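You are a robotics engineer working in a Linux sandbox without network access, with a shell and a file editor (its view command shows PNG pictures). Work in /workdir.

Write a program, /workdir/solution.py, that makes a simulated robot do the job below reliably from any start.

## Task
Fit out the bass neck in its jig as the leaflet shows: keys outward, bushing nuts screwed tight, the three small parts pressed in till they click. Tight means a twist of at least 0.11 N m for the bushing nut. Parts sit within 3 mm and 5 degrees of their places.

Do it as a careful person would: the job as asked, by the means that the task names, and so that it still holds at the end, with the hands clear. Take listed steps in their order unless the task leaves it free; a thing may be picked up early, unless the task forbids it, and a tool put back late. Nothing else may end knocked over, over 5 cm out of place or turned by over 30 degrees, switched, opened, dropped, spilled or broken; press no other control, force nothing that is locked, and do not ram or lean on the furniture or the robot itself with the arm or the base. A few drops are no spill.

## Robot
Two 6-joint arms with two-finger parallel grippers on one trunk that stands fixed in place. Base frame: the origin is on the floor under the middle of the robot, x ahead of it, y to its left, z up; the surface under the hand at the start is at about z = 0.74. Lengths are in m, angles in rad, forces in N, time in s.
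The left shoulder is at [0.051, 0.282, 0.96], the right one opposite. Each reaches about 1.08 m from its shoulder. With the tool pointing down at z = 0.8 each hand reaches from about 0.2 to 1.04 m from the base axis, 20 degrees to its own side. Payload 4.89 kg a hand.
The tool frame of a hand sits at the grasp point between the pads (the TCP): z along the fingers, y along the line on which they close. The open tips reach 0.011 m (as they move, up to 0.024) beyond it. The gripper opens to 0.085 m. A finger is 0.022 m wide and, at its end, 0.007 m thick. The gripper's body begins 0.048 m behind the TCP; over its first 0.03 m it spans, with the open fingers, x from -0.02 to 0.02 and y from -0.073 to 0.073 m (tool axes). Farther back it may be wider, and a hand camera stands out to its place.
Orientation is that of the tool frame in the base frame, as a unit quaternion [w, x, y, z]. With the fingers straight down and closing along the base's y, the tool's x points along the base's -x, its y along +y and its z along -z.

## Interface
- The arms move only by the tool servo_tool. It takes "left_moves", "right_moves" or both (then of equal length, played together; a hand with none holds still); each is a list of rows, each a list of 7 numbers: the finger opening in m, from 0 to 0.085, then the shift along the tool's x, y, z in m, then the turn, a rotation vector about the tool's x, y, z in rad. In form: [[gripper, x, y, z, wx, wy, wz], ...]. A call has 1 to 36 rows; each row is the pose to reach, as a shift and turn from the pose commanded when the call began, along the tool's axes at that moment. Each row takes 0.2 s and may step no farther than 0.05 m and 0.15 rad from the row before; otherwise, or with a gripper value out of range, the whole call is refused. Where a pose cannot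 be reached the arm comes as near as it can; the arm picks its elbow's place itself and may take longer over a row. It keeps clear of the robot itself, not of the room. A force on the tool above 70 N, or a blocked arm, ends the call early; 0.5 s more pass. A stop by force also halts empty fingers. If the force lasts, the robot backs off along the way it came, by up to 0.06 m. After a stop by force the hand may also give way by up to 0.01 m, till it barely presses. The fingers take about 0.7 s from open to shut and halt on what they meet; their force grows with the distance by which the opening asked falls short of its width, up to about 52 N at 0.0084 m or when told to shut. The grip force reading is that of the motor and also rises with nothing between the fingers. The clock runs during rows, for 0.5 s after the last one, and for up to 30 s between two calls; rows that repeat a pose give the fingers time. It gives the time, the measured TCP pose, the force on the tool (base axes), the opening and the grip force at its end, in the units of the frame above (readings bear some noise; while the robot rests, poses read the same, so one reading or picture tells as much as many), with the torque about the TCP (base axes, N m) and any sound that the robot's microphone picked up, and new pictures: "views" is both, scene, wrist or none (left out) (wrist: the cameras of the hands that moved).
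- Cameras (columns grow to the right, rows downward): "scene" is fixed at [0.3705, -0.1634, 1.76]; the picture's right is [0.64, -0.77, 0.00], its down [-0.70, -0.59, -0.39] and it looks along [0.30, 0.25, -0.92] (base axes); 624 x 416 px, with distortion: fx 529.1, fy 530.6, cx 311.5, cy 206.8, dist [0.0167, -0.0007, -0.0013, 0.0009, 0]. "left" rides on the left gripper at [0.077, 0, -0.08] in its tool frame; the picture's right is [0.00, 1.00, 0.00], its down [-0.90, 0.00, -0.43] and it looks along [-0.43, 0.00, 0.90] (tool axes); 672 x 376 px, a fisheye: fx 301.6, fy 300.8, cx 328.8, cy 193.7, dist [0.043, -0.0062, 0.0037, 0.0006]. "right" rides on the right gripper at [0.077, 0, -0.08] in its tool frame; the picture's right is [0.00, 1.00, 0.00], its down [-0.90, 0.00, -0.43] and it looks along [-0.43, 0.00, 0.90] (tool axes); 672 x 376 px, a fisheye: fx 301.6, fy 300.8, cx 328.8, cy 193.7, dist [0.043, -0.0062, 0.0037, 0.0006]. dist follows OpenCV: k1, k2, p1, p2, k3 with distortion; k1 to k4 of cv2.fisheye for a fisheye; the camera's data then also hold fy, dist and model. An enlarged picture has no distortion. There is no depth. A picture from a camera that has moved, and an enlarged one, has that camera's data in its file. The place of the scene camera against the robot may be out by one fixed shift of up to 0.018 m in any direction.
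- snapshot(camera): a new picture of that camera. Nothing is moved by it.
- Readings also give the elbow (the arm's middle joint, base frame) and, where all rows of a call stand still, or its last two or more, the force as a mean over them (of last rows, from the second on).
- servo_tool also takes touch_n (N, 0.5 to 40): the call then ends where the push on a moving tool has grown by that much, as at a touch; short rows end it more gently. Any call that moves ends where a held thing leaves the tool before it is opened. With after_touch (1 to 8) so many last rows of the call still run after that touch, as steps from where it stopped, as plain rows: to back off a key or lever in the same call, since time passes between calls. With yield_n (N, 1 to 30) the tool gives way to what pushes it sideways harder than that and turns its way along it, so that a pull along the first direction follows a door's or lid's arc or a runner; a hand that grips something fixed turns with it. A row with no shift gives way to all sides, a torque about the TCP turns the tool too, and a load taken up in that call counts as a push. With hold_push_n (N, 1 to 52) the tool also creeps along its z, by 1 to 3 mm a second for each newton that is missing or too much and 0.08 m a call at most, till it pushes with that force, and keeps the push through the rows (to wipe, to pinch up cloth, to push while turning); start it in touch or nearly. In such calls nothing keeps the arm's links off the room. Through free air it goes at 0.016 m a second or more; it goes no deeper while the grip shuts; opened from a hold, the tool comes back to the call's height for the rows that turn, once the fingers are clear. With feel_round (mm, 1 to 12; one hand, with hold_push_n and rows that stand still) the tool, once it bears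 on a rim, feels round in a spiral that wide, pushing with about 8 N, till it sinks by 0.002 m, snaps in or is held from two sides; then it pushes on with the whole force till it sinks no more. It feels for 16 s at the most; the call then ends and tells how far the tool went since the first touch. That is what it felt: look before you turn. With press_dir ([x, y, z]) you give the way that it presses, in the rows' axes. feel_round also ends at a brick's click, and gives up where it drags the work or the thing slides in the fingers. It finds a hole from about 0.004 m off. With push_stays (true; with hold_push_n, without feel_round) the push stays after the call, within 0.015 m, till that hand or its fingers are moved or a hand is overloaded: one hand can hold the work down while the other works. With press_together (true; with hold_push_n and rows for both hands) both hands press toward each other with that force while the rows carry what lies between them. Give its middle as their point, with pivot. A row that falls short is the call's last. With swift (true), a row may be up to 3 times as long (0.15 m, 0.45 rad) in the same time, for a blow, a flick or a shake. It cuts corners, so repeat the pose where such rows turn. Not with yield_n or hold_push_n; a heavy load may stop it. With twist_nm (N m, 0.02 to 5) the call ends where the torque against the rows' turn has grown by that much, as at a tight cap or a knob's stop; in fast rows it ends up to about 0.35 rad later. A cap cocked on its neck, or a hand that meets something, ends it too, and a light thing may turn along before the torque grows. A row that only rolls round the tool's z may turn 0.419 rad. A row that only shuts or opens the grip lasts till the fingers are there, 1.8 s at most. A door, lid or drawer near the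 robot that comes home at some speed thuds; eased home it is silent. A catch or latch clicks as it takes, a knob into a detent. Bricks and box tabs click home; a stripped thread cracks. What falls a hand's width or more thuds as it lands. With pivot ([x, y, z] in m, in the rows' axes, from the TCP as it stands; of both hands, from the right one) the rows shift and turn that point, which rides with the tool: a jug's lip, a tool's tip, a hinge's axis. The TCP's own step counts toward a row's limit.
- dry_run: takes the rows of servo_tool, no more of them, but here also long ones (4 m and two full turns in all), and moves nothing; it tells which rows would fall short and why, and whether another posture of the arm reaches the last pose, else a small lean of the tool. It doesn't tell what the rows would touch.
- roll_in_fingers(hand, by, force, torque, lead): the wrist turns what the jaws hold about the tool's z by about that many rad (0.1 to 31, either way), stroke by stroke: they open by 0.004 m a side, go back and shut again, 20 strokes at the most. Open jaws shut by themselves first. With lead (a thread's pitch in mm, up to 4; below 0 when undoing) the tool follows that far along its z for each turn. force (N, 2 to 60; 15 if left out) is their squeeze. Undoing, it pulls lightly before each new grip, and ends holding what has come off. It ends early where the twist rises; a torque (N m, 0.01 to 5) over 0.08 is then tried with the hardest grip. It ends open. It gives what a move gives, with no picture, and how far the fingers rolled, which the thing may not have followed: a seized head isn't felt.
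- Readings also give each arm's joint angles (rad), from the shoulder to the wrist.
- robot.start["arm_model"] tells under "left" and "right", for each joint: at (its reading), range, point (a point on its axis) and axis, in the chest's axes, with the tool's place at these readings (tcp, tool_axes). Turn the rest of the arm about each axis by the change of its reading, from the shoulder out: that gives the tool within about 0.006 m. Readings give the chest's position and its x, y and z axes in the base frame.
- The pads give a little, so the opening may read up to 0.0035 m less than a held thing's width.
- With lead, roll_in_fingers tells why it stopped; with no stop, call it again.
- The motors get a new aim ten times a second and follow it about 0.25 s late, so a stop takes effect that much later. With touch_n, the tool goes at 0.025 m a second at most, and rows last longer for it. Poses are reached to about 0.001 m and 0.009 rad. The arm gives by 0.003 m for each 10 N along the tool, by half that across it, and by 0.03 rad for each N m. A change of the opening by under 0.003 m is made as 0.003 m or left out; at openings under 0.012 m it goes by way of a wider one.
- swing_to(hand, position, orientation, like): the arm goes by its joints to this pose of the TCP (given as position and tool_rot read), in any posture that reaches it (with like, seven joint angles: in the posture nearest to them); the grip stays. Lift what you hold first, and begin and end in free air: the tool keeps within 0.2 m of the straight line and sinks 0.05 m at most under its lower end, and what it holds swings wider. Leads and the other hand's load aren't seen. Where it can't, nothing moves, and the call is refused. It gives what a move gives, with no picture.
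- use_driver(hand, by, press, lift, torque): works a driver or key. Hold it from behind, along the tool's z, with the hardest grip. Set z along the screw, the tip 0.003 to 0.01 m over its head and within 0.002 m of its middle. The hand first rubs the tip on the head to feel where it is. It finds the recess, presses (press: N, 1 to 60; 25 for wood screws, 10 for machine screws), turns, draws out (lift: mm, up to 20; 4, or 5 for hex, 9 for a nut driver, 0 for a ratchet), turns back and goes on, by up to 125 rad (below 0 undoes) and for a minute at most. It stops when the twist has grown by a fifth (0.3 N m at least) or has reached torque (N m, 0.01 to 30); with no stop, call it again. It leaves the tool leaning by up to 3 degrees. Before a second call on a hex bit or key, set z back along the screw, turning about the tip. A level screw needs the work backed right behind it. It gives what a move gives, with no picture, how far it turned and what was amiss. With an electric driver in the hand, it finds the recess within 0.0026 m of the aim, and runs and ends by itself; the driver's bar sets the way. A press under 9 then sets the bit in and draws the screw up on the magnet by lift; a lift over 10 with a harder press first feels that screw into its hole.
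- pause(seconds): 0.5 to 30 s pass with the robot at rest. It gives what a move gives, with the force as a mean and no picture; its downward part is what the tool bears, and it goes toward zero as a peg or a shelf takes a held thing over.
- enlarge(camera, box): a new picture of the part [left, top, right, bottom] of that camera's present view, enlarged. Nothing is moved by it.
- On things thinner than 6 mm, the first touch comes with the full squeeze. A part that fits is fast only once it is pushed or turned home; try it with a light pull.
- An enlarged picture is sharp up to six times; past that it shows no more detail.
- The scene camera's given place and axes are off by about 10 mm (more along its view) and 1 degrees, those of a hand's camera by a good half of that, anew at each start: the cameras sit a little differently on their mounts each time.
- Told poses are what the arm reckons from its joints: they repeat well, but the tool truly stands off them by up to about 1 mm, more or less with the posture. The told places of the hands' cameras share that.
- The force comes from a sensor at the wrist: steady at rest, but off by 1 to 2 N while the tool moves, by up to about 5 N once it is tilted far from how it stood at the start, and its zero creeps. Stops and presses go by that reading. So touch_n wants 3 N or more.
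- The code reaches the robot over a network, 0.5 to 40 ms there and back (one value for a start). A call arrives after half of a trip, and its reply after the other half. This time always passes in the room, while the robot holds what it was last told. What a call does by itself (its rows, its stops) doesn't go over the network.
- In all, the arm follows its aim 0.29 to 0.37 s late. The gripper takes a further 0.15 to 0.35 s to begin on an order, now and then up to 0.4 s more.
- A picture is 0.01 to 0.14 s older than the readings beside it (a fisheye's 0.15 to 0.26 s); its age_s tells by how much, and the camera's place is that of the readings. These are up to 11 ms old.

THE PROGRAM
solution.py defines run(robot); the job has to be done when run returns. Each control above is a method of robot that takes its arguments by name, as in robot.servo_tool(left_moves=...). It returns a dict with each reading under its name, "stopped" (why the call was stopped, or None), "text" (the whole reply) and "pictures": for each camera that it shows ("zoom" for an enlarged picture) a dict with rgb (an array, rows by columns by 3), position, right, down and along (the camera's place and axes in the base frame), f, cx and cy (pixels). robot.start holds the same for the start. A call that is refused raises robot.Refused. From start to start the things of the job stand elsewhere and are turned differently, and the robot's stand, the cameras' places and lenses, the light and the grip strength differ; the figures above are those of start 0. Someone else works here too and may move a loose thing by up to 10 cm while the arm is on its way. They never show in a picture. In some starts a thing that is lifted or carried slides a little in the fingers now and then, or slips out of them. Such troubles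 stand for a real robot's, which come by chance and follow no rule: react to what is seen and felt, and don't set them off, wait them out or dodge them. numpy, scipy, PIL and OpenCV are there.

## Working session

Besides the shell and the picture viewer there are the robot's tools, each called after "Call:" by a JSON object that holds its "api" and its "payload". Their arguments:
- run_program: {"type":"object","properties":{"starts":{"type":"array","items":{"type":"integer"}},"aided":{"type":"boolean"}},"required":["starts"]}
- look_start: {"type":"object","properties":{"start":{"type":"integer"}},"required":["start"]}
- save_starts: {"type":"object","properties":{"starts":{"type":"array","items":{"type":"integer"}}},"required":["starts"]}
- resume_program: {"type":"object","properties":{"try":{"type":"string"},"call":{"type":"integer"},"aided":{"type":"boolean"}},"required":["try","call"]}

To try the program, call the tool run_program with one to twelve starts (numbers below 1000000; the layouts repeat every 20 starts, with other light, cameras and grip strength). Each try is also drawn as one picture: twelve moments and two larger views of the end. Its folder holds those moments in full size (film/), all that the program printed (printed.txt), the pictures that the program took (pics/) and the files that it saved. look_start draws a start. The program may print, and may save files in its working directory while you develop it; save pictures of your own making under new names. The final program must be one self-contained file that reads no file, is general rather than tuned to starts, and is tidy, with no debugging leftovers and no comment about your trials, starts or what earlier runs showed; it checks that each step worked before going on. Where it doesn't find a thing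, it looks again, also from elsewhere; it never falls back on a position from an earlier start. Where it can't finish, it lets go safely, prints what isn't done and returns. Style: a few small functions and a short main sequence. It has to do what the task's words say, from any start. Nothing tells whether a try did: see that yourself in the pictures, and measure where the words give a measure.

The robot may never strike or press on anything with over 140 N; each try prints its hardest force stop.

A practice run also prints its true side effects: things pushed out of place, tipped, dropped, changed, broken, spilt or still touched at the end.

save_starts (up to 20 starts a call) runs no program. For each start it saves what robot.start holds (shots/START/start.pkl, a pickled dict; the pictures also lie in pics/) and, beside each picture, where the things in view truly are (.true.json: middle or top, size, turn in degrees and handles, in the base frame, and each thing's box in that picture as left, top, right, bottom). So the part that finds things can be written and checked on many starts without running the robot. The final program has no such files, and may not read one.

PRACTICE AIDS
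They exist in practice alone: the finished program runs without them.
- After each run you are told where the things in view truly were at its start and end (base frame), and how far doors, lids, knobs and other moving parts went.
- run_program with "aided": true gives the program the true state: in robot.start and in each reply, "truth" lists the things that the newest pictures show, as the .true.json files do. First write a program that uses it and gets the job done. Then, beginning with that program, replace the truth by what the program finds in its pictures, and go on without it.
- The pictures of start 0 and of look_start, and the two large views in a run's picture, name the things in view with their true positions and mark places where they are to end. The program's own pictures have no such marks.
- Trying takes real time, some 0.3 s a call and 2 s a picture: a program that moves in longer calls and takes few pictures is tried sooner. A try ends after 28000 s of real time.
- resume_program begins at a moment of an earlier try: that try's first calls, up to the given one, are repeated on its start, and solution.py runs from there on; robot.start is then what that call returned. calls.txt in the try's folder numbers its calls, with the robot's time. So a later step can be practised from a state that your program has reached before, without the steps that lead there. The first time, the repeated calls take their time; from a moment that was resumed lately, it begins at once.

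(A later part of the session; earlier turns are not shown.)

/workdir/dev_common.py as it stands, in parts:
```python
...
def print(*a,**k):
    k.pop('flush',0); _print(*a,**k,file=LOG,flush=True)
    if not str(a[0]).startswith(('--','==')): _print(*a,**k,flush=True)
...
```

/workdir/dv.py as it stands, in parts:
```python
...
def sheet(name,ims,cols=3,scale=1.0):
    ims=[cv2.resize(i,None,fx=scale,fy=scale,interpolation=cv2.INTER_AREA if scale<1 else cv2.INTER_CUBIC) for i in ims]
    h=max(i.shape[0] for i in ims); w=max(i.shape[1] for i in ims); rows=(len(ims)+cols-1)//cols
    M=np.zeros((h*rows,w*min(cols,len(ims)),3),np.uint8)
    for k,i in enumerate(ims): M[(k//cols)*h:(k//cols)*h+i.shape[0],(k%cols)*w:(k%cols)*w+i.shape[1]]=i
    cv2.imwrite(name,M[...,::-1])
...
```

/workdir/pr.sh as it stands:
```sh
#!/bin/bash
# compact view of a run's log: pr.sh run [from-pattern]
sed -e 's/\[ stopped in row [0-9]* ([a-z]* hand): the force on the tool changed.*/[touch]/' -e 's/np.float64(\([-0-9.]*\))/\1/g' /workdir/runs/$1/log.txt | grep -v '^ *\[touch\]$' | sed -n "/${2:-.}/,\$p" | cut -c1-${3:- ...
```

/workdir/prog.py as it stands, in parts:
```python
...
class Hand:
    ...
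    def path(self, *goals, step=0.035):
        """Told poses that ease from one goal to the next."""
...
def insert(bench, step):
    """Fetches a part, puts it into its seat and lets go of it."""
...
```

View /workdir/tmp/a.png

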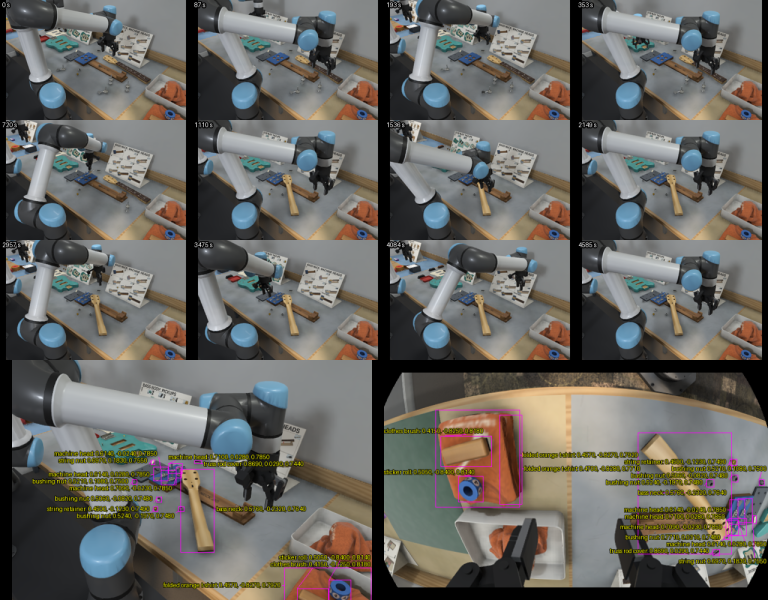

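```bash
cd /workdir && ./pr.sh 024_start12 "step 4" 200 | head -130
```

```text
-- step 4 bass neck
    head 0.55 [-0.1  0.8 -0.5] yaw 0.1 tilt 0.5 [99, 100]
    head 0.64 [ 0.3 -0.3 -0.4] yaw -0.3 tilt 0.3 [99, 100]
    head 0.62 [-0.3  0.3  0.2] yaw -0.5 tilt 0.3 [99, 100]
    head 0.65 [ 0.5 -0.3 -0.2] yaw 0.3 tilt 0.1 [99, 100]
    examine 1.23 ('bushing nut', '[660.2 -72.1 752.4] yaw -175.1 tilt 0.9') [101, 102]
    merit -0.00 of 540
    pick right bushing nut 103 e 0.79 [-0.2 -0.1 -0. ] yaw 35
      down False [-0.3 -0.1  0.2]
      grip 15.9 of 16.0 50.3 [-0.5 -0.2  0.6] [-0.3 -0.1  0.2]
    merit 2.25 of 89
    set down [521.3 -49.3 740. ] yaw 180.0 tilt 0.0 [-0.3  0.6  0.3] yaw 30 pitch 0
    neck 0.87 [782.5  14.8 741. ] yaw -85.0 tilt 0.9 [105, 106, 107]
    merit -0.21 of 10
    pick right bass neck 108 e 0.76 [ 0.3  0.4 -0. ] yaw 95
      down False [-0.3  0.   0.5]
      grip 47.6 of 47.4 50.4 [-1.5 -0.4  1.5] [-0.2  0.1  0.6]
    sight 109 [0.81 0.8  0.55 0.54] [-0.  -1.3  0.3] [17.3 -1.   2.9]    base [0.4 0.3 0. ] 0.80
      load [-0.8  0.7 -3.2] [-0.16 -0.1  -0.01]
    sight 110 [0.81 0.81 0.56 0.69] [-0.1 -0.1 -0.1] [-0.1 -1.   0.6]    base [-1.   0.3 -0. ] 0.84
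    neck in [-0.4  0.4  3.7] [-0.7  0.6 -1.4] [ 0.   -0.16 -0.02]
    neck 0.82 [658.3 151.2 779.9] yaw -89.8 tilt 1.1 [111, 112, 113]
Trouble: the neck does not lie in its place
== state 5 at call 429, real 1119 s, cpu 126 s, sim 967.0
    
-- step 4 bass neck
    head 0.58 [-0.5  0.   0.5] yaw -0.6 tilt 0.5 [114, 115]
    head 0.68 [-0.9  0.1 -0.2] yaw -1.3 tilt 1.2 [114, 115]
    head 0.60 [0.2 0.2 0.8] yaw 0.4 tilt 0.7 [114, 115]
    head 0.67 [ 0.4 -0.1  0.1] yaw 0.3 tilt 0.3 [114, 115]
    neck 0.83 [658.2 151.2 780. ] yaw -89.8 tilt 1.0 [116, 117, 118]
    merit -0.65 of 20
    pick right bass neck 119 e 0.81 [ 0.5  0.2 -0. ] yaw 90
      down False [-0.3 -0.1  0.3]
      grip 47.6 of 47.4 50.5 [-0.1 -0.3  0.8] [-0.2 -0.1  0.3]
    sight 120 [0.81 0.82 0.48 0.5 ] [-0.2  0.2  0.7] [ 5.1 -2.3 -0.6]    base [ 0.5  0.1 -0. ] 0.82
      load [-0.1  0.  -3.4] [-0.1  0.   0. ]
    sight 121 [0.81 0.81 0.63 0.54] [0.3 0.1 0.1] [ 2.7  1.  -0.6]    base [0.  0.5 0. ] 0.83
    neck in [ 0.5 -0.   0.6] [ 0.5 -0.3 -1.9] [ 0.11  0.09 -0.01]
    neck 0.83 [660.8 151.1 772.6] yaw -89.8 tilt 0.4 [122, 123, 124]
    head 0.61 [-0.8  0.   0.4] yaw -1.0 tilt 0.9 [125, 126]
    head 0.69 [-0.4  0.1 -0.4] yaw -0.8 tilt 0.8 [125, 126]
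    head 0.61 [0.1 0.1 0.7] yaw 0.2 tilt 0.5 [125, 126]
    head 0.66 [ 0.1 -0.2  0. ] yaw -0.2 tilt 0.1 [125, 126]
== state 6 at call 491, real 1239 s, cpu 133 s, sim None
    
-- step 5 bushing nut
    examine 1.11 ('bushing nut', '[598.6 230.4 754.7] yaw 164.6 tilt 178.8') [127, 128]
    merit 1.87 of 104
    pick left bushing nut 129 e 0.69 [ 0.2 -0.5  0. ] yaw -84
      down True [ 0.1 -0.7  0.1]
      grip 20.4 of 21.9 19.6 [ 0.8 -0.1  0.9] [ 0.1 -0.5  1.2]
    merit 2.67 of 83
    set down [429.  100.9 751.2] yaw 61.3 tilt 93.1 [-0.4  0.3 -0.6] yaw -0 pitch -62
    examine 1.11 ('bushing nut', '[807.4 125.8 741.2] yaw 174.0 tilt 1.1') [131, 132]
    merit -0.01 of 66
    pick left bushing nut 133 e 0.77 [-0.4  0.1 -0. ] yaw -36
      down False [-0.5  0.2 -0.5]
      grip 15.9 of 16.0 51.2 [ 0.2  0.5 -0.2] [-0.4  0.2 -0.5]
    sight 134 [0.65 0.65 0.64 0.44] [ 0.1  0.2 -0. ] [-3.1 -1.3 10. ]    base [0.2 0.5 0. ] 0.67
    rim [-0.1  0.1  1.1] [ 0.6  0.6 -0.2]
    sight 135 [0.67 0.53 0.67 0.67] [-1.1 -0.1 -0. ] [ 3.6 -8.4 -1.6]    base [0.7 0.4 0. ] 0.56
    in [ 0.6 -0.3  5.2] [-1.5  0.5  7.5]
    inspect 136 [0.2 0.7 6.6] yaw 0.1 tilt 1.6 0.81
== state 7 at call 550, real 1364 s, cpu 140 s, sim None
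    
-- step 6 bushing nut
    examine 1.23 ('bushing nut', '[493.6 207.8 740.4] yaw 12.1 tilt 1.4') [137, 138]
    merit -0.00 of 110
    pick left bushing nut 139 e 0.72 [-0.1 -0.1 -0. ] yaw -18
      down False [ 0.2 -0.6 -0. ]
      grip 15.9 of 16.0 50.8 [ 1.1  0.7 -0.5] [ 0.2 -0.6 -0.1]
    sight 140 [0.66 0.65 0.66 0.66] [ 0.1 -0.1  0. ] [-5.4 -6.4  2.9]    base [0.4 0.2 0. ] 0.53
    rim [-0.3 -0.   0.6] [0.2 0.3 0.1]
    sight 141 [0.67 0.66 0.67 0.51] [-0.7  0.2  0. ] [-5.1 -3.1 -2.6]    base [0.4 0.1 0. ] 0.50
    in [ 0.3 -0.3  5. ] [-1.4  0.9  8.2]
    inspect 142 [-0.   0.2  5.8] yaw 0.1 tilt 0.3 0.80
== state 8 at call 584, real 1428 s, cpu 142 s, sim None
    
-- step 7 bushing nut
    examine 1.18 ('bushing nut', '[521.  -48.7 740.8] yaw 0.1 tilt 1.3') [143, 144]
    merit -0.03 of 115
    pick left bushing nut 145 e 0.77 [-0.4  0.2 -0. ] yaw -30
      down False [-0.   0.1 -0.3]
      grip 15.9 of 16.0 51.0 [-0.6  0.1 -0.2] [ 0.1 -0.  -0.3]
    sight 146 [0.65 0.53 0.65 0.65] [-0.1  0.3  0. ] [-3.3 -5.9  1.8]    base [0.3 0.5 0. ] 0.70
    rim [0.3 0.3 0.9] [0.2 0.1 0.3]
    sight 147 [0.72 0.6  0.71 0.71] [-0.5 -0.2 -0. ] [ 0.7 -3.   2.3]    base [0.7 0.4 0. ] 0.64
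    in [ 0.  -0.2  5.2] [-1.4  0.6  8.4]
    inspect 148 [ 0.2 -0.   6.3] yaw 0.5 tilt 0.9 0.81
== state 9 at call 616, real 1491 s, cpu 144 s, sim None
    
-- step 8 bushing nut
    examine 0.90 ('bushing nut', '[426.9 102.7 752.2] yaw -176.7 tilt 109.5') [149, 150]
    merit 3.59 of 100
    pick left bushing nut 151 e 0.73 [0.9 0.1 0. ] yaw 3
      down True [-0.  -0.3 -0.7]
      grip 20.4 of 21.9 19.7 [ 2.6  0.7 -1.5] [-0.2 -0.3  0.2]
    merit 2.54 of 81
    set down [424.2 100.7 742.6] yaw -179.8 tilt 22.5 [ 0.1  0.6 -1.5] yaw -0 pitch -62
    examine 1.15 ('bushing nut', '[428.5 101.5 740.3] yaw -127.8 tilt 1.7') [153, 154]
    merit -0.01 of 126
    pick left bushing nut 155 e 0.68 [-0.2  0.1  0. ] yaw -38
      down False [-0.2  0.1  0.1]
      grip 15.9 of 16.0 51.3 [0.4 0.1 0. ] [-0.2  0.1  0.2]
    sight 156 [0.7  0.68 0.69 0.7 ] [-0.3 -0.1 -0. ] [-1.2 -7.1  1.3]    base [ 0.3 -0.7 -0. ] 0.60
    rim [-0.2  0.1  0.3] [0.3 0.7 0.4]
    sight 157 [0.67 0.65 0.67 0.67] [-0.2  0.2 -0. ] [ 1.  -4.   0.9]    base [ 0.4 -0.4  0. ] 0.55
    in [ 0.7 -0.1  5.1] [-1.6  1.1  7.6]
    inspect 158 [-0.2  0.   6. ] yaw 0.2 tilt 1.0 0.77
    rolled 18.151 None 
    rolled 15.708 None 
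    rolled 3.944 the twist at the wrist rose to the torque asked for 
    inspect 159 [-0.8 -0.1  2.5] yaw 53.2 tilt 2.7 0.73
Trouble: the bushing nut has not come down tight
== state 10 at call 721, real 1894 s, cpu 155 s, sim 1644.7
    
-- step 8 bushing nut
    inspect 160 [-0.6 -0.1  2.7] yaw 51.9 tilt 2.5 0.75
    rolled 0.157 the twist at the wrist rose to the torque asked for 
    inspect 161 [-0.6  0.3  2.2] yaw 44.0 tilt 3.3 0.79
Trouble: the bushing nut has not come down tight
== state 11 at call 748, real 1940 s, cpu 156 s, sim 1689.1
    
-- step 8 bushing nut
    inspect 162 [-0.5  0.1  2.2] yaw 44.4 tilt 3.4 0.81
    rolled 0.14 the twist at the wrist rose to the torque asked for 
    inspect 163 [-0.5  0.1  2.1] yaw 39.6 tilt 3.2 0.82
Trouble: the bushing nut has not come down tight
== state 12 at call 775, real 1984 s, cpu 156 s, sim 1733.7
```

```bash
cd /workdir && ./pr.sh 024_start19 "step 4" 200 | grep -v "^ *$" | grep -v "^ *down False" | head -190
```

```text
-- step 4 bass neck
    head 0.57 [-0.   0.3  0.3] yaw -0.1 tilt 0.6 [100, 101]
    head 0.59 [-0.   0.4  0.3] yaw -0.2 tilt 0.1 [100, 101]
    head 0.58 [-0.2  0.   0.8] yaw 0.0 tilt 0.1 [100, 101]
    head 0.64 [ 0.1 -0.1  0.1] yaw 1.3 tilt 0.4 [100, 101]
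    examine 1.37 ('truss rod cover', '[545.7 -17.9 753.4] yaw -87.2 tilt 0.5') [102, 103]
    merit -0.03 of 48
    pick right truss rod cover 104 e 0.82 [-0.3 -0.3 -0. ] yaw 3
      grip 34.0 of 34.2 41.4 [-0.2 -0.2  0.6] [-0.  -0.  -0.4]
    merit 2.26 of 88
    set down [422.1 -48.6 740. ] yaw -60.0 tilt 0.0 [-0.2  0.9  1.7] yaw 30 pitch 0
    neck 0.84 [693.9 -45.2 740.7] yaw -90.8 tilt 0.2 [106, 107, 108]
    merit -0.21 of 12
    pick right bass neck 109 e 0.77 [ 0.2 -0.3 -0. ] yaw 89
      grip 47.6 of 47.4 42.2 [ 0.6 -0.3 -0.4] [ 0.  -0.3 -0.5]
    sight 110 [0.76 0.76 0.56 0.56] [-0.2 -1.9 -1. ] [ 2.6 -6.2  7.4]    base [0.  0.5 0. ] 0.68
      load [ 0.7 -0.2 -4.1] [-0.03  0.09  0.04]
    sight 111 [0.74 0.74 0.68 0.53] [0.1 0.1 0.4] [1.7 2.  1.1]    base [0.  0.7 0. ] 0.72
    neck in [0.1 0.4 0.9] [ 0.1 -0.6 -2.8] [ 0.18 -0.08  0.  ]
    neck 0.83 [560.8 103.1 772.8] yaw -89.9 tilt 0.4 [112, 113, 114]
    head 0.61 [-0.8 -0.5  1.2] yaw -0.8 tilt 0.5 [115, 116]
    head 0.67 [-0.8  0.3  0.7] yaw -0.9 tilt 1.1 [115, 116]
    head 0.54 [-0.6 -0.3  0.9] yaw -0.2 tilt 0.2 [115, 116]
    head 0.65 [0.5 0.1 0.7] yaw 1.2 tilt 0.3 [115, 116]
== state 5 at call 465, real 1350 s, cpu 236 s, sim None
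-- step 5 bushing nut
    examine 1.07 ('bushing nut', '[691.4 214.  740.5] yaw 38.2 tilt 2.0') [117, 118]
    merit -0.01 of 138
    pick left bushing nut 119 e 0.81 [-0.2  0.1 -0. ] yaw 8
      grip 16.0 of 16.0 41.6 [ 0.2 -0.2 -0.6] [ 0.7 -1.   0.2]
    sight 120 [0.65 0.65 0.64 0.63] [-0.3  0.3 -0. ] [-6.1  1.   6.4]    base [ 0.5 -0.1  0. ] 0.66
    rim [0.2 0.4 0.7] [-0.1 -0.4 -0.6]
    sight 121 [0.65 0.5  0.64 0.65] [-0.5  0.   0. ] [ -3.3  -4.2 -10. ]    base [ 0.4 -0.2  0. ] 0.65
    in [ 0.6 -0.1  4.8] [ 1.1 -2.1  6. ]
    inspect 122 [ 0.2 -0.9  6.8] yaw 0.3 tilt 0.7 0.78
== state 6 at call 496, real 1414 s, cpu 238 s, sim None
-- step 6 bushing nut
    examine 1.22 ('bushing nut', '[397.  165.2 741. ] yaw 30.9 tilt 1.4') [123, 124]
    merit -0.01 of 121
    pick left bushing nut 125 e 0.78 [-0.2  0.  -0. ] yaw 1
      grip 16.0 of 16.0 41.7 [-0.1 -1.3 -1. ] [-0.   0.1 -0.1]
    sight 126 [0.62 0.45 0.62 0.61] [0.2 0.2 0. ] [ 0.7  4.6 -1.5]    base [ 0.2 -0.2  0. ] 0.59
    rim [ 0.3 -0.1  1.2] [-0.2 -1.6  0.4]
    sight 127 [0.63 0.61 0.49 0.63] [-0.9  0.2  0. ] [-3.8 -5.6  5. ]    base [ 0.2 -0.1  0. ] 0.58
    in [ 0.6 -0.2  5. ] [-1.3 -0.7  7.3]
    inspect 128 [ 0.3 -0.   6. ] yaw 0.3 tilt 0.3 0.77
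== state 7 at call 527, real 1479 s, cpu 240 s, sim None
-- step 7 bushing nut
    examine 1.21 ('bushing nut', '[739.   73.3 740.8] yaw 38.6 tilt 1.5') [129, 130]
    merit -0.01 of 132
    pick left bushing nut 131 e 0.82 [-0.1 -0.3 -0. ] yaw 9
      grip 16.0 of 16.0 41.6 [-0.2 -1.4 -0.4] [ 0.2 -0.1 -0.3]
    sight 132 [0.64 0.64 0.65 0.56] [-0.1  0.   0. ] [-4.3 -1.3 13.8]    base [ 0.4 -0.2  0. ] 0.66
    rim [-0.2 -0.   0.7] [-0.3 -0.9  0.3]
    sight 133 [0.62 0.59 0.49 0.5 ] [-0.3  0.3 -0. ] [-5.9 -7.8 -6.7]    base [ 0.4 -0.2  0. ] 0.67
    in [ 0.4 -0.4  5.1] [ 0.2 -2.3  7.8]
    inspect 134 [ 0.1 -0.3  6.4] yaw -0.0 tilt 1.1 0.79
== state 8 at call 564, real 1549 s, cpu 242 s, sim None
-- step 8 bushing nut
    examine 0.00 None [135, 136]
    survey 4 [137]
    spot 0.59 bushing nut [ 838.7 -212.6  752. ] yaw 172.2 tilt 110.9
    spot 0.58 bushing nut [ 887.2 -348.1  750.5] yaw 53.6 tilt 93.9
Trouble: the right hand has not got to where it should: None
== state 9 at call 583, real 1606 s, cpu 256 s, sim 1254.9
-- step 8 bushing nut
    survey 4 [141]
    spot 0.83 bushing nut [ 847.2 -209.9  752.9] yaw 180.0 tilt 111.3
    spot 0.57 bushing nut [ 852.5 -310.1  751.2] yaw 80.7 tilt 107.6
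    spot 0.65 bushing nut [ 834.4 -193.9  753.3] yaw -175.2 tilt 108.3
    spot 0.63 bushing nut [ 905.2 -346.1  751.3] yaw 55.9 tilt 93.6
    examine 0.69 ('bushing nut', '[ 845.5 -213.6  753. ] yaw 177.3 tilt 109.8') [145, 146]
Trouble: the right hand has not got to where it should: None
== state 10 at call 602, real 1677 s, cpu 280 s, sim 1311.5
-- step 8 bushing nut
    survey 4 [148]
    spot 0.82 bushing nut [ 847.2 -222.2  753.1] yaw -179.3 tilt 110.6
    spot 0.66 bushing nut [ 834.9 -206.8  752.5] yaw 154.0 tilt 104.0
    spot 0.63 bushing nut [ 844.1 -296.2  746.6] yaw 3.1 tilt 56.4
    spot 0.64 bushing nut [ 995.1 -358.3  751.3] yaw 55.6 tilt 95.0
    spot 0.58 bushing nut [ 817.5 -152.2  753.2] yaw 178.3 tilt 110.5
    spot 0.65 bushing nut [ 904.2 -359.8  750.7] yaw 50.8 tilt 95.3
    examine 0.79 ('bushing nut', '[ 845.8 -223.9  752.6] yaw 149.0 tilt 106.8') [152, 153]
    examine 0.77 ('bushing nut', '[ 845.8 -223.9  752.5] yaw 147.8 tilt 106.4') [154, 155]
    survey 4 [156]
    spot 0.58 bushing nut [848.4 -87.2 752.1] yaw 158.8 tilt 99.9
    spot 0.58 bushing nut [ 913.1 -280.6  752. ] yaw 87.8 tilt 100.3
    spot 0.69 bushing nut [ 829.  -218.4  746.4] yaw 0.7 tilt 62.1
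    spot 0.55 bushing nut [ 817.3 -326.5  753. ] yaw -175.6 tilt 108.6
    spot 0.83 bushing nut [ 993.6 -386.3  753.2] yaw -165.2 tilt 112.8
    spot 0.63 bushing nut [ 999.4 -326.6  746.7] yaw 13.2 tilt 58.6
    spot 0.56 bushing nut [1002.7 -181.9  746.3] yaw -0.3 tilt 54.4
    examine 0.00 None []
    examine 0.72 ('bushing nut', '[ 840.8 -230.7  766.1] yaw -171.3 tilt 111.4') [160, 161]
    examine 0.00 None []
    examine 0.52 ('bushing nut', '[854.5 -76.4 752.9] yaw -158.0 tilt 110.5') [162, 163]
    examine 0.00 None [164, 165]
    examine 0.00 None []
    examine 0.57 ('bushing nut', '[ 817.6 -322.1  753.2] yaw 177.6 tilt 109.6') [166, 167]
    survey 28 [168]
    spot 0.62 bushing nut [612.9  11.4 746.5] yaw -119.7 tilt 55.9
    spot 0.71 bushing nut [ 861.9 -291.6  751.1] yaw -114.9 tilt 97.8
    spot 0.82 bushing nut [ 852.  -258.9  746.2] yaw 4.1 tilt 54.3
    spot 0.62 bushing nut [ 852.8 -228.4  753. ] yaw 174.2 tilt 113.8
    spot 0.67 bushing nut [821.9   7.4 746.5] yaw 18.6 tilt 54.6
    spot 0.69 bushing nut [833.3 -95.4 746.3] yaw 19.4 tilt 54.9
    spot 0.57 bushing nut [486.  446.  751.9] yaw 144.5 tilt 100.5
    spot 0.60 bushing nut [ 574.8 -522.   752.7] yaw 60.9 tilt 103.0
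    spot 0.79 bushing nut [ 870.1 -522.6  752.2] yaw 59.7 tilt 101.8
    spot 0.62 bushing nut [583.7 426.4 751.7] yaw -118.1 tilt 100.4
    spot 0.67 bushing nut [859.8 425.2 752. ] yaw -91.7 tilt 101.7
    spot 0.73 bushing nut [ 817.5 -522.5  752.2] yaw 59.6 tilt 102.6
    spot 0.71 bushing nut [ 421.1 -521.8  751.9] yaw 59.3 tilt 103.3
    spot 0.70 bushing nut [ 248.1 -521.3  752.4] yaw 59.0 tilt 103.4
    spot 0.65 bushing nut [ 331.7 -521.5  752.3] yaw 59.0 tilt 103.0
    spot 0.70 bushing nut [ 443.1 -521.9  751.9] yaw 59.3 tilt 103.3
    spot 0.56 bushing nut [808.2 374.8 747. ] yaw -2.9 tilt 59.5
    spot 0.61 bushing nut [ 392.7 -521.6  752.4] yaw 59.8 tilt 103.4
    spot 0.65 bushing nut [843.  456.2 752.3] yaw -82.9 tilt 106.4
    spot 0.63 bushing nut [ 617.1 -292.2  752.2] yaw 179.2 tilt 108.6
    spot 0.67 bushing nut [ 297.6 -521.5  752.3] yaw 59.6 tilt 103.1
    spot 0.69 bushing nut [ 490.4 -521.8  752.4] yaw 58.6 tilt 103.5
    spot 0.56 bushing nut [ 196.5 -395.8  752. ] yaw -29.8 tilt 99.4
    examine 0.50 ('bushing nut', '[ 843.  -254.2  746.3] yaw 1.8 tilt 61.5') [196, 197]
    examine 0.00 None []
    examine 0.00 None [198]
    examine 0.38 ('bushing nut', '[ 426.8 -507.6  753.3] yaw -119.5 tilt 99.9') [199, 200]
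    examine 0.00 None [201, 202]
Trouble: the right hand has not got to where it should: None
== state 11 at call 740, real 2144 s, cpu 424 s, sim 1674.9
-- step 8 bushing nut
    survey 4 [204]
    spot 0.57 bushing nut [848.4 -87.1 752.3] yaw 158.8 tilt 100.4
    spot 0.69 bushing nut [ 848.8 -217.6  751.5] yaw 179.5 tilt 112.5
    spot 0.85 bushing nut [ 973.5 -387.7  747. ] yaw 15.9 tilt 60.7
    examine 0.00 None []
    spot 0.62 bushing nut [1002.1 -324.3  746.3] yaw -1.3 tilt 56.5
    spot 0.59 bushing nut [ 843.8 -300.5  746.7] yaw -0.0 tilt 60.8
    spot 0.61 bushing nut [1002.4 -182.7  746.4] yaw -0.5 tilt 56.6
    examine 0.68 ('bushing nut', '[ 845.4 -224.3  753. ] yaw 177.0 tilt 109.3') [208, 209]
    examine 0.00 None []
    examine 0.00 None []
    examine 0.56 ('bushing nut', '[ 847.5 -307.   749.6] yaw -69.1 tilt 103.8') [210, 211]
    examine 0.51 ('bushing nut', '[854.7 -76.5 752.6] yaw -155.5 tilt 109.9') [212, 213]
    survey 28 [214]
    spot 0.74 bushing nut [ 859.3 -289.2  752.8] yaw -84.0 tilt 109.8
    spot 0.86 bushing nut [605.5   7.3 745.6] yaw -26.3 tilt 58.8
    examine 0.87 ('bushing nut', '[605.6   6.2 746.1] yaw -30.4 tilt 60.3') [242, 243]
    examine 0.63 ('bushing nut', '[612.6  12.4 745.7] yaw -97.1 tilt 55.1') [244, 245]
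    survey 4 [246]
    spot 0.73 bushing nut [604.6   4.  747.6] yaw 3.9 tilt 60.9
    spot 0.58 bushing nut [ 548.4 -137.6  809.4] yaw 90.5 tilt 110.6
    examine 0.81 ('bushing nut', '[605.4   6.1 746.3] yaw -30.6 tilt 62.0') [250, 251]
    examine 0.87 ('bushing nut', '[605.5   6.2 746. ] yaw -30.3 tilt 60.3') [252, 253]
    merit -0.37 of 32
    pick left bushing nut 254 e 0.72 [0.3 0.3 0. ] yaw -8
      grip 20.4 of 21.7 41.7 [ 0.  -0.5 -0.9] [ 0.3 -0.2  1.3]
    merit 2.40 of 88
    set down [377.5  55.5 747.2] yaw -172.5 tilt 60.3 [-0.   0.5 -1.3] yaw -150 pitch 0
    examine 0.84 ('bushing nut', '[377.9  56.  745.7] yaw 7.2 tilt 59.3') [256, 257]
    merit -0.01 of 72
    pick left bushing nut 258 e 0.59 [ 0.1 -0.1 -0. ] yaw -60
      grip 15.6 of 19.6 41.7 [-0.4 -0.9 -0.1] [-0.5  0.1  0.1]
    merit 2.75 of 88
    set down [378.3  52.2 747. ] yaw -22.5 tilt 59.3 [ 0.8  0.1 -1.4] yaw -90 pitch 0
    examine 0.75 ('bushing nut', '[379.4  51.6 751. ] yaw 157.6 tilt 98.9') [260, 261]
    survey 4 [262]
    spot 0.79 bushing nut [379.3  51.5 751.5] yaw 156.0 tilt 100.7
    spot 0.58 bushing nut [ 510.6 -114.1  758.6] yaw 0.6 tilt 57.7
    spot 0.75 bushing nut [553.7  22.3 791.9] yaw 0.8 tilt 50.3
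    examine 0.86 ('bushing nut', '[379.5  51.5 750.8] yaw 157.2 tilt 99.2') [266, 267]
    examine 0.87 ('bushing nut', '[379.3  51.5 751.7] yaw 157.4 tilt 99.2') [268, 269]
    merit 3.77 of 100
    pick left bushing nut 270 e 0.64 [-0.1  0.4  0. ] yaw -0
      down True [-0.3  0.3 -1.5]
      grip 20.4 of 21.9 19.8 [-1.5 -1.6 -1.8] [-0.5  0.2 -0.6]
    merit 2.44 of 78
    set down [373.1  51.4 741.4] yaw 127.5 tilt 12.2 [-0.2 -0.1 -0.4] yaw -30 pitch -62
    examine 1.16 ('bushing nut', '[372.3  51.8 741. ] yaw -172.4 tilt 2.1') [272, 273]
    merit -0.00 of 110
    pick left bushing nut 274 e 0.71 [-0.1 -0.2 -0. ] yaw -22
      grip 16.0 of 16.0 41.6 [-0.8 -0.5 -0.9] [ 0.1 -0.3  0.2]
    sight 275 [0.65 0.65 0.65 0.48] [0.3 0.1 0. ] [-2.4 -0.5 -3.3]    base [ 0.8 -0.5  0. ] 0.73
    rim [ 0.3 -0.   0.9] [-0.2 -0.4  0.3]
    sight 276 [0.66 0.66 0.53 0.67] [-0.5  0.3  0. ] [-2.  -1.  -7.3]    base [ 0.6 -0.3  0. ] 0.71
    in [0.3 0.1 5.3] [-1.  -1.7  7.2]
    inspect 277 [ 0.1 -0.1  5.7] yaw -0.7 tilt 0.6 0.77
    rolled 18.151 None 
    rolled 15.708 None 
    rolled 3.944 the twist at the wrist rose to the torque asked for 
```

```bash
cd /workdir && ./pr.sh 024_start19 "inspect 277" 200 | grep -v "^ *$" | head -90;  ./pr.sh 024_start12 "state 12" 200 | grep -v "^ *$" | head -20; ./pr.sh 024_start19 "." 200 | grep -v "^ *$" | head -40
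```

```text
    inspect 277 [ 0.1 -0.1  5.7] yaw -0.7 tilt 0.6 0.77
    rolled 18.151 None 
    rolled 15.708 None 
    rolled 3.944 the twist at the wrist rose to the torque asked for 
    inspect 278 [-0.3 -0.2  1.9] yaw 44.2 tilt 3.4 0.81
Trouble: the bushing nut has not come down tight
== state 12 at call 1004, real 3094 s, cpu 584 s, sim 2447.4
-- step 8 bushing nut
    inspect 279 [-0.3 -0.1  1.5] yaw 44.2 tilt 3.2 0.81
    rolled 0.14 the twist at the wrist rose to the torque asked for 
    inspect 280 [-0.2  0.8  2.6] yaw 40.3 tilt 2.8 0.82
Trouble: the bushing nut has not come down tight
== state 13 at call 1023, real 3133 s, cpu 585 s, sim 2482.4
-- step 8 bushing nut
    inspect 281 [-0.3  0.8  1.9] yaw 40.2 tilt 2.4 0.82
    rolled 0.314 the twist at the wrist rose to the torque asked for 
    inspect 282 [-0.4  0.6  0.7] yaw 35.8 tilt 1.2 0.83
== state 14 at call 1032, real 3163 s, cpu 585 s, sim None
-- step 9 string nut
    examine 0.79 ('string nut', '[788.4 333.3 751.4] yaw 166.5 tilt 158.7') [283, 284]
    merit -0.42 of 32
    pick left string nut 285 e 0.71 [ 0.4 -0.8  0. ] yaw -7
      down True [-0.1 -0.2 25.3]
Trouble: the fingers land on something at the string nut
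== state 15 at call 1044, real 3189 s, cpu 589 s, sim 2534.9
-- step 9 string nut
    examine 0.93 ('string nut', '[793.6 341.4 753.1] yaw 14.0 tilt 157.5') [286, 287]
    merit -0.80 of 32
    pick left string nut 288 e 0.53 [0.4 0.1 0. ] yaw 8
      down True [-0.1  0.4 15.1]
Trouble: the fingers land on something at the string nut
== state 16 at call 1055, real 3214 s, cpu 594 s, sim 2560.8
-- step 9 string nut
    examine 1.03 ('string nut', '[807.4 346.  737.4] yaw 168.9 tilt 152.4') [289]
Trouble: the string nut is out of the fingers' reach
== state 17 at call 1059, real 3223 s, cpu 596 s, sim 2569.2
-- step 9 string nut
    examine 0.74 ('string nut', '[809.5 369.1 759.9] yaw 33.9 tilt 156.8') [290]
    survey 4 [291]
    spot 1.05 string nut [632.3 305.5 753.9] yaw -85.4 tilt 92.8
    examine 1.18 ('string nut', '[632.6 305.4 753.2] yaw -84.8 tilt 91.1') [295, 296]
    examine 1.19 ('string nut', '[632.5 305.3 752.6] yaw -85.0 tilt 91.6') [297, 298]
    merit -0.21 of 14
    pick left string nut 299 e 0.59 [ 0.5  0.2 -0. ] yaw 33
      down False [ 0.2 -0.2  0.5]
      grip 10.9 of 11.1 41.4 [-1.3 -0.8  0.3] [ 0.2 -0.2  0.5]
    merit 2.55 of 88
    set down [377.2 252.2 752.7] yaw 152.2 tilt 91.6 [-0.1 -0.7 -4.8] yaw -90 pitch 0
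    examine 1.30 ('string nut', '[381.  251.6 743.2] yaw 177.0 tilt 90.4') [301, 302]
    merit 3.68 of 88
    pick left string nut 303 e 0.77 [ 0.2 -0.  -0. ] yaw -3
      down True [ 0.  -0.6 -1.6]
      grip 42.8 of 42.8 24.1 [-1.6  0.1 -0.5] [-0.1 -0.4  0.6]
    merit 2.50 of 74
    set down [373.4 252.2 740.9] yaw -179.8 tilt 18.4 [ 0.1 -0.2  0.3] yaw 0 pitch -62
    examine 1.33 ('string nut', '[373.8 252.3 740.2] yaw -0.2 tilt 1.1') [305, 306]
    merit -0.07 of 8
    pick left string nut 307 e 0.91 [ 0.1 -0.2  0. ] yaw -90
      down False [ 0.  -0.3 -0.4]
      grip 6.0 of 6.0 40.3 [-0.7 -1.1 -0.6] [ 0.  -0.3 -0.4]
    sight 308 [0.72 0.72 0.72 0.72] [-0.   0.2 -0. ] [  2.3   4.7 -19.4]    base [ 1.  -0.6  0. ] 0.75
    rim [-0.2 -0.4  0.5] [-0.3 -1.1 -0.1]
    sight 309 [0.68 0.68 0.68 0.66] [-0.1  0.4  0. ] [-2.6 -5.1  0.9]    base [ 1.  -0.6  0. ] 0.72
    in [-0.4 -0.5  6.4] [-0.2 -0.9  0.5]
    sight 310 [0.7  0.7  0.69 0.69] [-0.1 -0.2 -0. ] [-2.8  1.  -6.8]    base [ 1.2 -0.7  0. ] 0.69
    in [-0.   0.1  6.4] [-0.5 -0.9 -0.4]
    sight 311 [0.7  0.7  0.7  0.69] [-0.4  0.1  0. ] [ 1.1 -2.4 -0.8]    base [ 1.3 -0.5  0. ] 0.66
    in [0.4 0.1 2.4] [-0.3  1.3  8.8]
    sight 312 [0.72 0.72 0.72 0.59] [ 0.  -0.2 -0. ] [-0.8 -1.5 -2.2]    base [-0.5 -0.3 -0. ] 0.45
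    in [0.6 0.1 6.5] [-1.  -1.   0.2]
    sight 313 [0.71 0.71 0.7  0.7 ] [ 0.1  0.2 -0. ] [-2.9 -3.3  1.7]    base [ 1.1 -0.5  0. ] 0.68
    in [0.2 0.2 6.4] [-1.  -1.  -0.2]
    sight 314 [0.72 0.72 0.72 0.59] [ 0.1 -0.1 -0. ] [-0.4  1.9  2.5]    base [ 1.2 -0.6  0. ] 0.71
    in [-0.2 -0.1  2.3] [-3.3  0.2  8.6]
    sight 315 [0.76 0.75 0.75 0.75] [-0.5  0.3 -0. ] [-1.6 -4.1  1. ]    base [ 0.4 -0.1  0. ] 0.37
    in [-0.1 -0.   2.4] [-3.7  1.1  9. ]
    sight 316 [0.73 0.73 0.73 0.72] [0.5 0.  0. ] [ 1.2  2.1 -2.8]    base [ 1.2 -0.4  0. ] 0.66
    in [-0.2  0.1  6.7] [-1.  -1.1  0. ]
    sight 317 [0.71 0.71 0.65 0.7 ] [-0.1 -0.2 -0. ] [-0.2 -0.2  0.6]    base [ 0.4 -0.8  0. ] 0.54
    in [-0.1 -0.1  6.3] [-1.7  0.2  0.4]
    sight 318 [0.73 0.73 0.73 0.72] [ 0.5  0.1 -0. ] [-1.   2.9  1.6]    base [ 1.2 -0.6  0. ] 0.75
    in [0.5 0.  2.4] [-3.3  0.9  8.5]
Trouble: the string nut does not go in
    merit 2.17 of 88
    set down [371.7  52.2 740.1] yaw 61.4 tilt 0.5 [ 0.2 -0.2 -0.4] yaw -30 pitch -0
== state 18 at call 1267, real 3562 s, cpu 608 s, sim 2872.6
-- step 9 string nut
    examine 1.32 ('string nut', '[371.2  51.9 739.8] yaw -119.9 tilt 0.1') [320, 321]
    merit -0.01 of 6
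    pick left string nut 322 e 0.92 [ 0.4 -0.4  0. ] yaw -30
== state 12 at call 775, real 1984 s, cpu 156 s, sim 1733.7
-- step 8 bushing nut
    inspect 164 [-0.6  0.2  1.9] yaw 39.5 tilt 3.7 0.83
    rolled 0.314 the twist at the wrist rose to the torque asked for 
    inspect 165 [-0.6  0.5  2.2] yaw 35.3 tilt 3.7 0.83
Trouble: the bushing nut has not come down tight
== state 13 at call 794, real 2024 s, cpu 157 s, sim 1770.2
-- step 8 bushing nut
    inspect 166 [-0.7  0.4  1.7] yaw 35.5 tilt 3.6 0.84
    rolled 0.332 the twist at the wrist rose to the torque asked for 
    inspect 167 [-0.4  0.4  1.7] yaw 31.9 tilt 3.4 0.84
== state 14 at call 811, real 2061 s, cpu 158 s, sim None
-- step 9 string nut
    examine 1.26 ('string nut', '[409.7 332.7 742.6] yaw -99.8 tilt 89.3') [168, 169]
    merit 3.64 of 100
    pick left string nut 170 e 0.81 [-0.1  0.4  0. ] yaw 80
      down True [-0.6 -0.3 -1.2]
      grip 42.8 of 42.8 29.5 [ 0.5  0.3 -1.4] [-0.7 -0.1  1.1]
    merit 2.48 of 79
    set down [422.9 300.7 740.8] yaw -179.8 tilt 17.3 [0.7 0.1 0.3] yaw 0 pitch -62
    survey 28 [26]
    big bass neck 0.84 [694.  -45.2 740. ] yaw -90.7 tilt 0.0
    big parts board 0.69 [543.9 248.4 740. ] yaw -86.4 tilt 0.0
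    spot 1.01 bushing nut [396.9 165.4 741.1] yaw 28.3 tilt 1.8
    examine 1.14 ('bushing nut', '[396.7 165.7 741.4] yaw 30.7 tilt 1.0') [54, 55]
    spot 1.33 string retainer [323.9 141.4 740. ] yaw -179.7 tilt 1.1
    examine 1.47 ('string retainer', '[323.1 141.6 740.4] yaw 6.4 tilt 1.1') [56, 57]
    spot 1.11 bushing nut [738.5  73.2 740.6] yaw -140.7 tilt 1.3
    examine 1.15 ('bushing nut', '[738.8  73.2 740.3] yaw 38.2 tilt 0.7') [58, 59]
    spot 0.96 machine head [ 410.4 -265.7  739.6] yaw 56.5 tilt 0.3
    examine 1.15 ('machine head', '[ 410.5 -265.7  739.9] yaw 56.6 tilt 0.4') [60, 61]
    spot 1.06 bushing nut [690.3 214.1 740.5] yaw 40.0 tilt 0.9
    examine 1.19 ('bushing nut', '[690.5 213.9 740.7] yaw -140.5 tilt 0.2') [62, 63]
    spot 1.01 machine head [392.6  12.2 740.2] yaw 177.4 tilt 0.1
    examine 1.14 ('machine head', '[392.7  12.4 740.5] yaw 177.2 tilt 0.1') [64, 65]
    spot 0.99 machine head [419.  -81.3 740.2] yaw -173.0 tilt 0.1
    examine 1.18 ('machine head', '[419.  -81.2 740.6] yaw -173.2 tilt 0.1') [66, 67]
    spot 0.96 machine head [ 504.9 -345.1  739.8] yaw 79.0 tilt 0.8
    examine 1.14 ('machine head', '[ 505.3 -344.8  739.9] yaw 78.9 tilt 0.1') [68, 69]
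    spot 0.61 string nut [ 554.1 -156.   755.3] yaw -3.8 tilt 90.8
    spot 0.69 string nut [ 554.1 -100.9  755.2] yaw 2.1 tilt 91.6
    spot 0.57 truss rod cover [ 373.8 -239.7  747.3] yaw -126.5 tilt 179.6
    spot 0.70 truss rod cover [ 457.  -335.4  747.2] yaw 5.6 tilt 177.5
    spot 0.70 string nut [623.2 405.2 751.4] yaw 13.9 tilt 173.4
    spot 0.82 string nut [811.5  68.7 750.6] yaw -3.0 tilt 170.1
    spot 1.21 truss rod cover [545.2 -18.5 751.9] yaw -84.9 tilt 5.1
    examine 1.38 ('truss rod cover', '[545.6 -18.  753.1] yaw -87.2 tilt 0.5') [70, 71]
    spot 1.03 string nut [789.5 331.6 751.4] yaw -167.0 tilt 166.2
    examine 1.05 ('string nut', '[784.6 340.6 754.8] yaw -3.8 tilt 141.2') [72]
    spot 0.64 bushing nut [ 799.1 -335.6  750.7] yaw 56.4 tilt 94.0
    spot 0.69 bushing nut [ 818.2 -209.   745.7] yaw 1.8 tilt 48.1
    spot 0.69 bushing nut [605.4   6.5 745.5] yaw -8.3 tilt 61.9
    spot 0.61 bushing nut [ 574.6 -521.8  752.4] yaw 60.1 tilt 103.1
    spot 0.80 bushing nut [ 838.8 -260.1  746.2] yaw 0.6 tilt 49.8
    spot 0.56 bushing nut [568.9 415.4 746.3] yaw 1.7 tilt 56.7
    spot 0.73 bushing nut [ 247.8 -521.6  752.3] yaw 59.8 tilt 103.5
    spot 0.72 bushing nut [ 420.9 -521.8  752.3] yaw 60.9 tilt 102.4
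    spot 0.71 bushing nut [ 813.2 -522.3  752.1] yaw 59.7 tilt 102.0
    spot 0.79 bushing nut [ 859.  -522.5  752. ] yaw 61.5 tilt 101.2
    spot 0.65 bushing nut [ 331.9 -521.7  752.3] yaw 58.9 tilt 102.8
```

```bash
cd /workdir && cat > tmp/v.py <<'EOF'
import sys,glob; sys.path.insert(0,'/workdir')
from dv import *
# v.py run scale cols idx...   (d-prefixed index = overlay)
run,scale,cols=sys.argv[1],float(sys.argv[2]),int(sys.argv[3]); ims=[]
for a in sys.argv[4:]:
    r=run
    if ':' in a: r,a=a.split(':')
    f=glob.glob(f'/workdir/runs/{r}/d{int(a[1:]):03d}_*')[0] if a[0]=='d' else f'/workdir/runs/{r}/v{int(a):03d}.png'
    im=cv2.imread(f)[...,::-1].copy(); cv2.putText(im,a,(5,30),0,1,(255,255,0),2); ims.append(im)
print([i.shape for i in ims]); sheet('/workdir/tmp/a.png',ims,cols,scale)
EOF
python3 tmp/v.py 024_start12 0.7 2 d158 d159 d161 163
```

```text
[(672, 672, 3), (672, 672, 3), (672, 672, 3), (672, 672, 3)]
```

View /workdir/tmp/a.png

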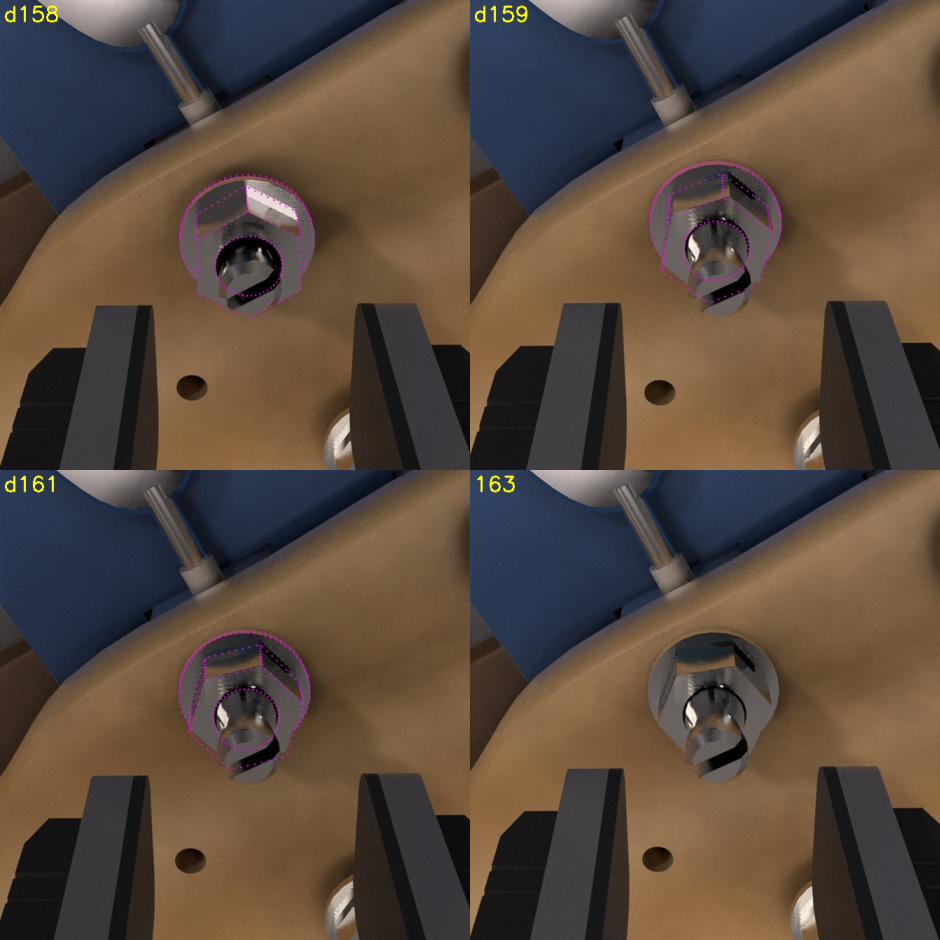

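```bash
cd /workdir && python3 tmp/v.py 024_start19 0.45 4 72 283 284 d285 286 289 152 153 242 243 135 136
```

```text
[(672, 672, 3), (672, 672, 3), (672, 672, 3), (672, 672, 3), (672, 672, 3), (672, 672, 3), (672, 672, 3), (672, 672, 3), (672, 672, 3), (672, 672, 3), (672, 672, 3), (672, 672, 3)]
```

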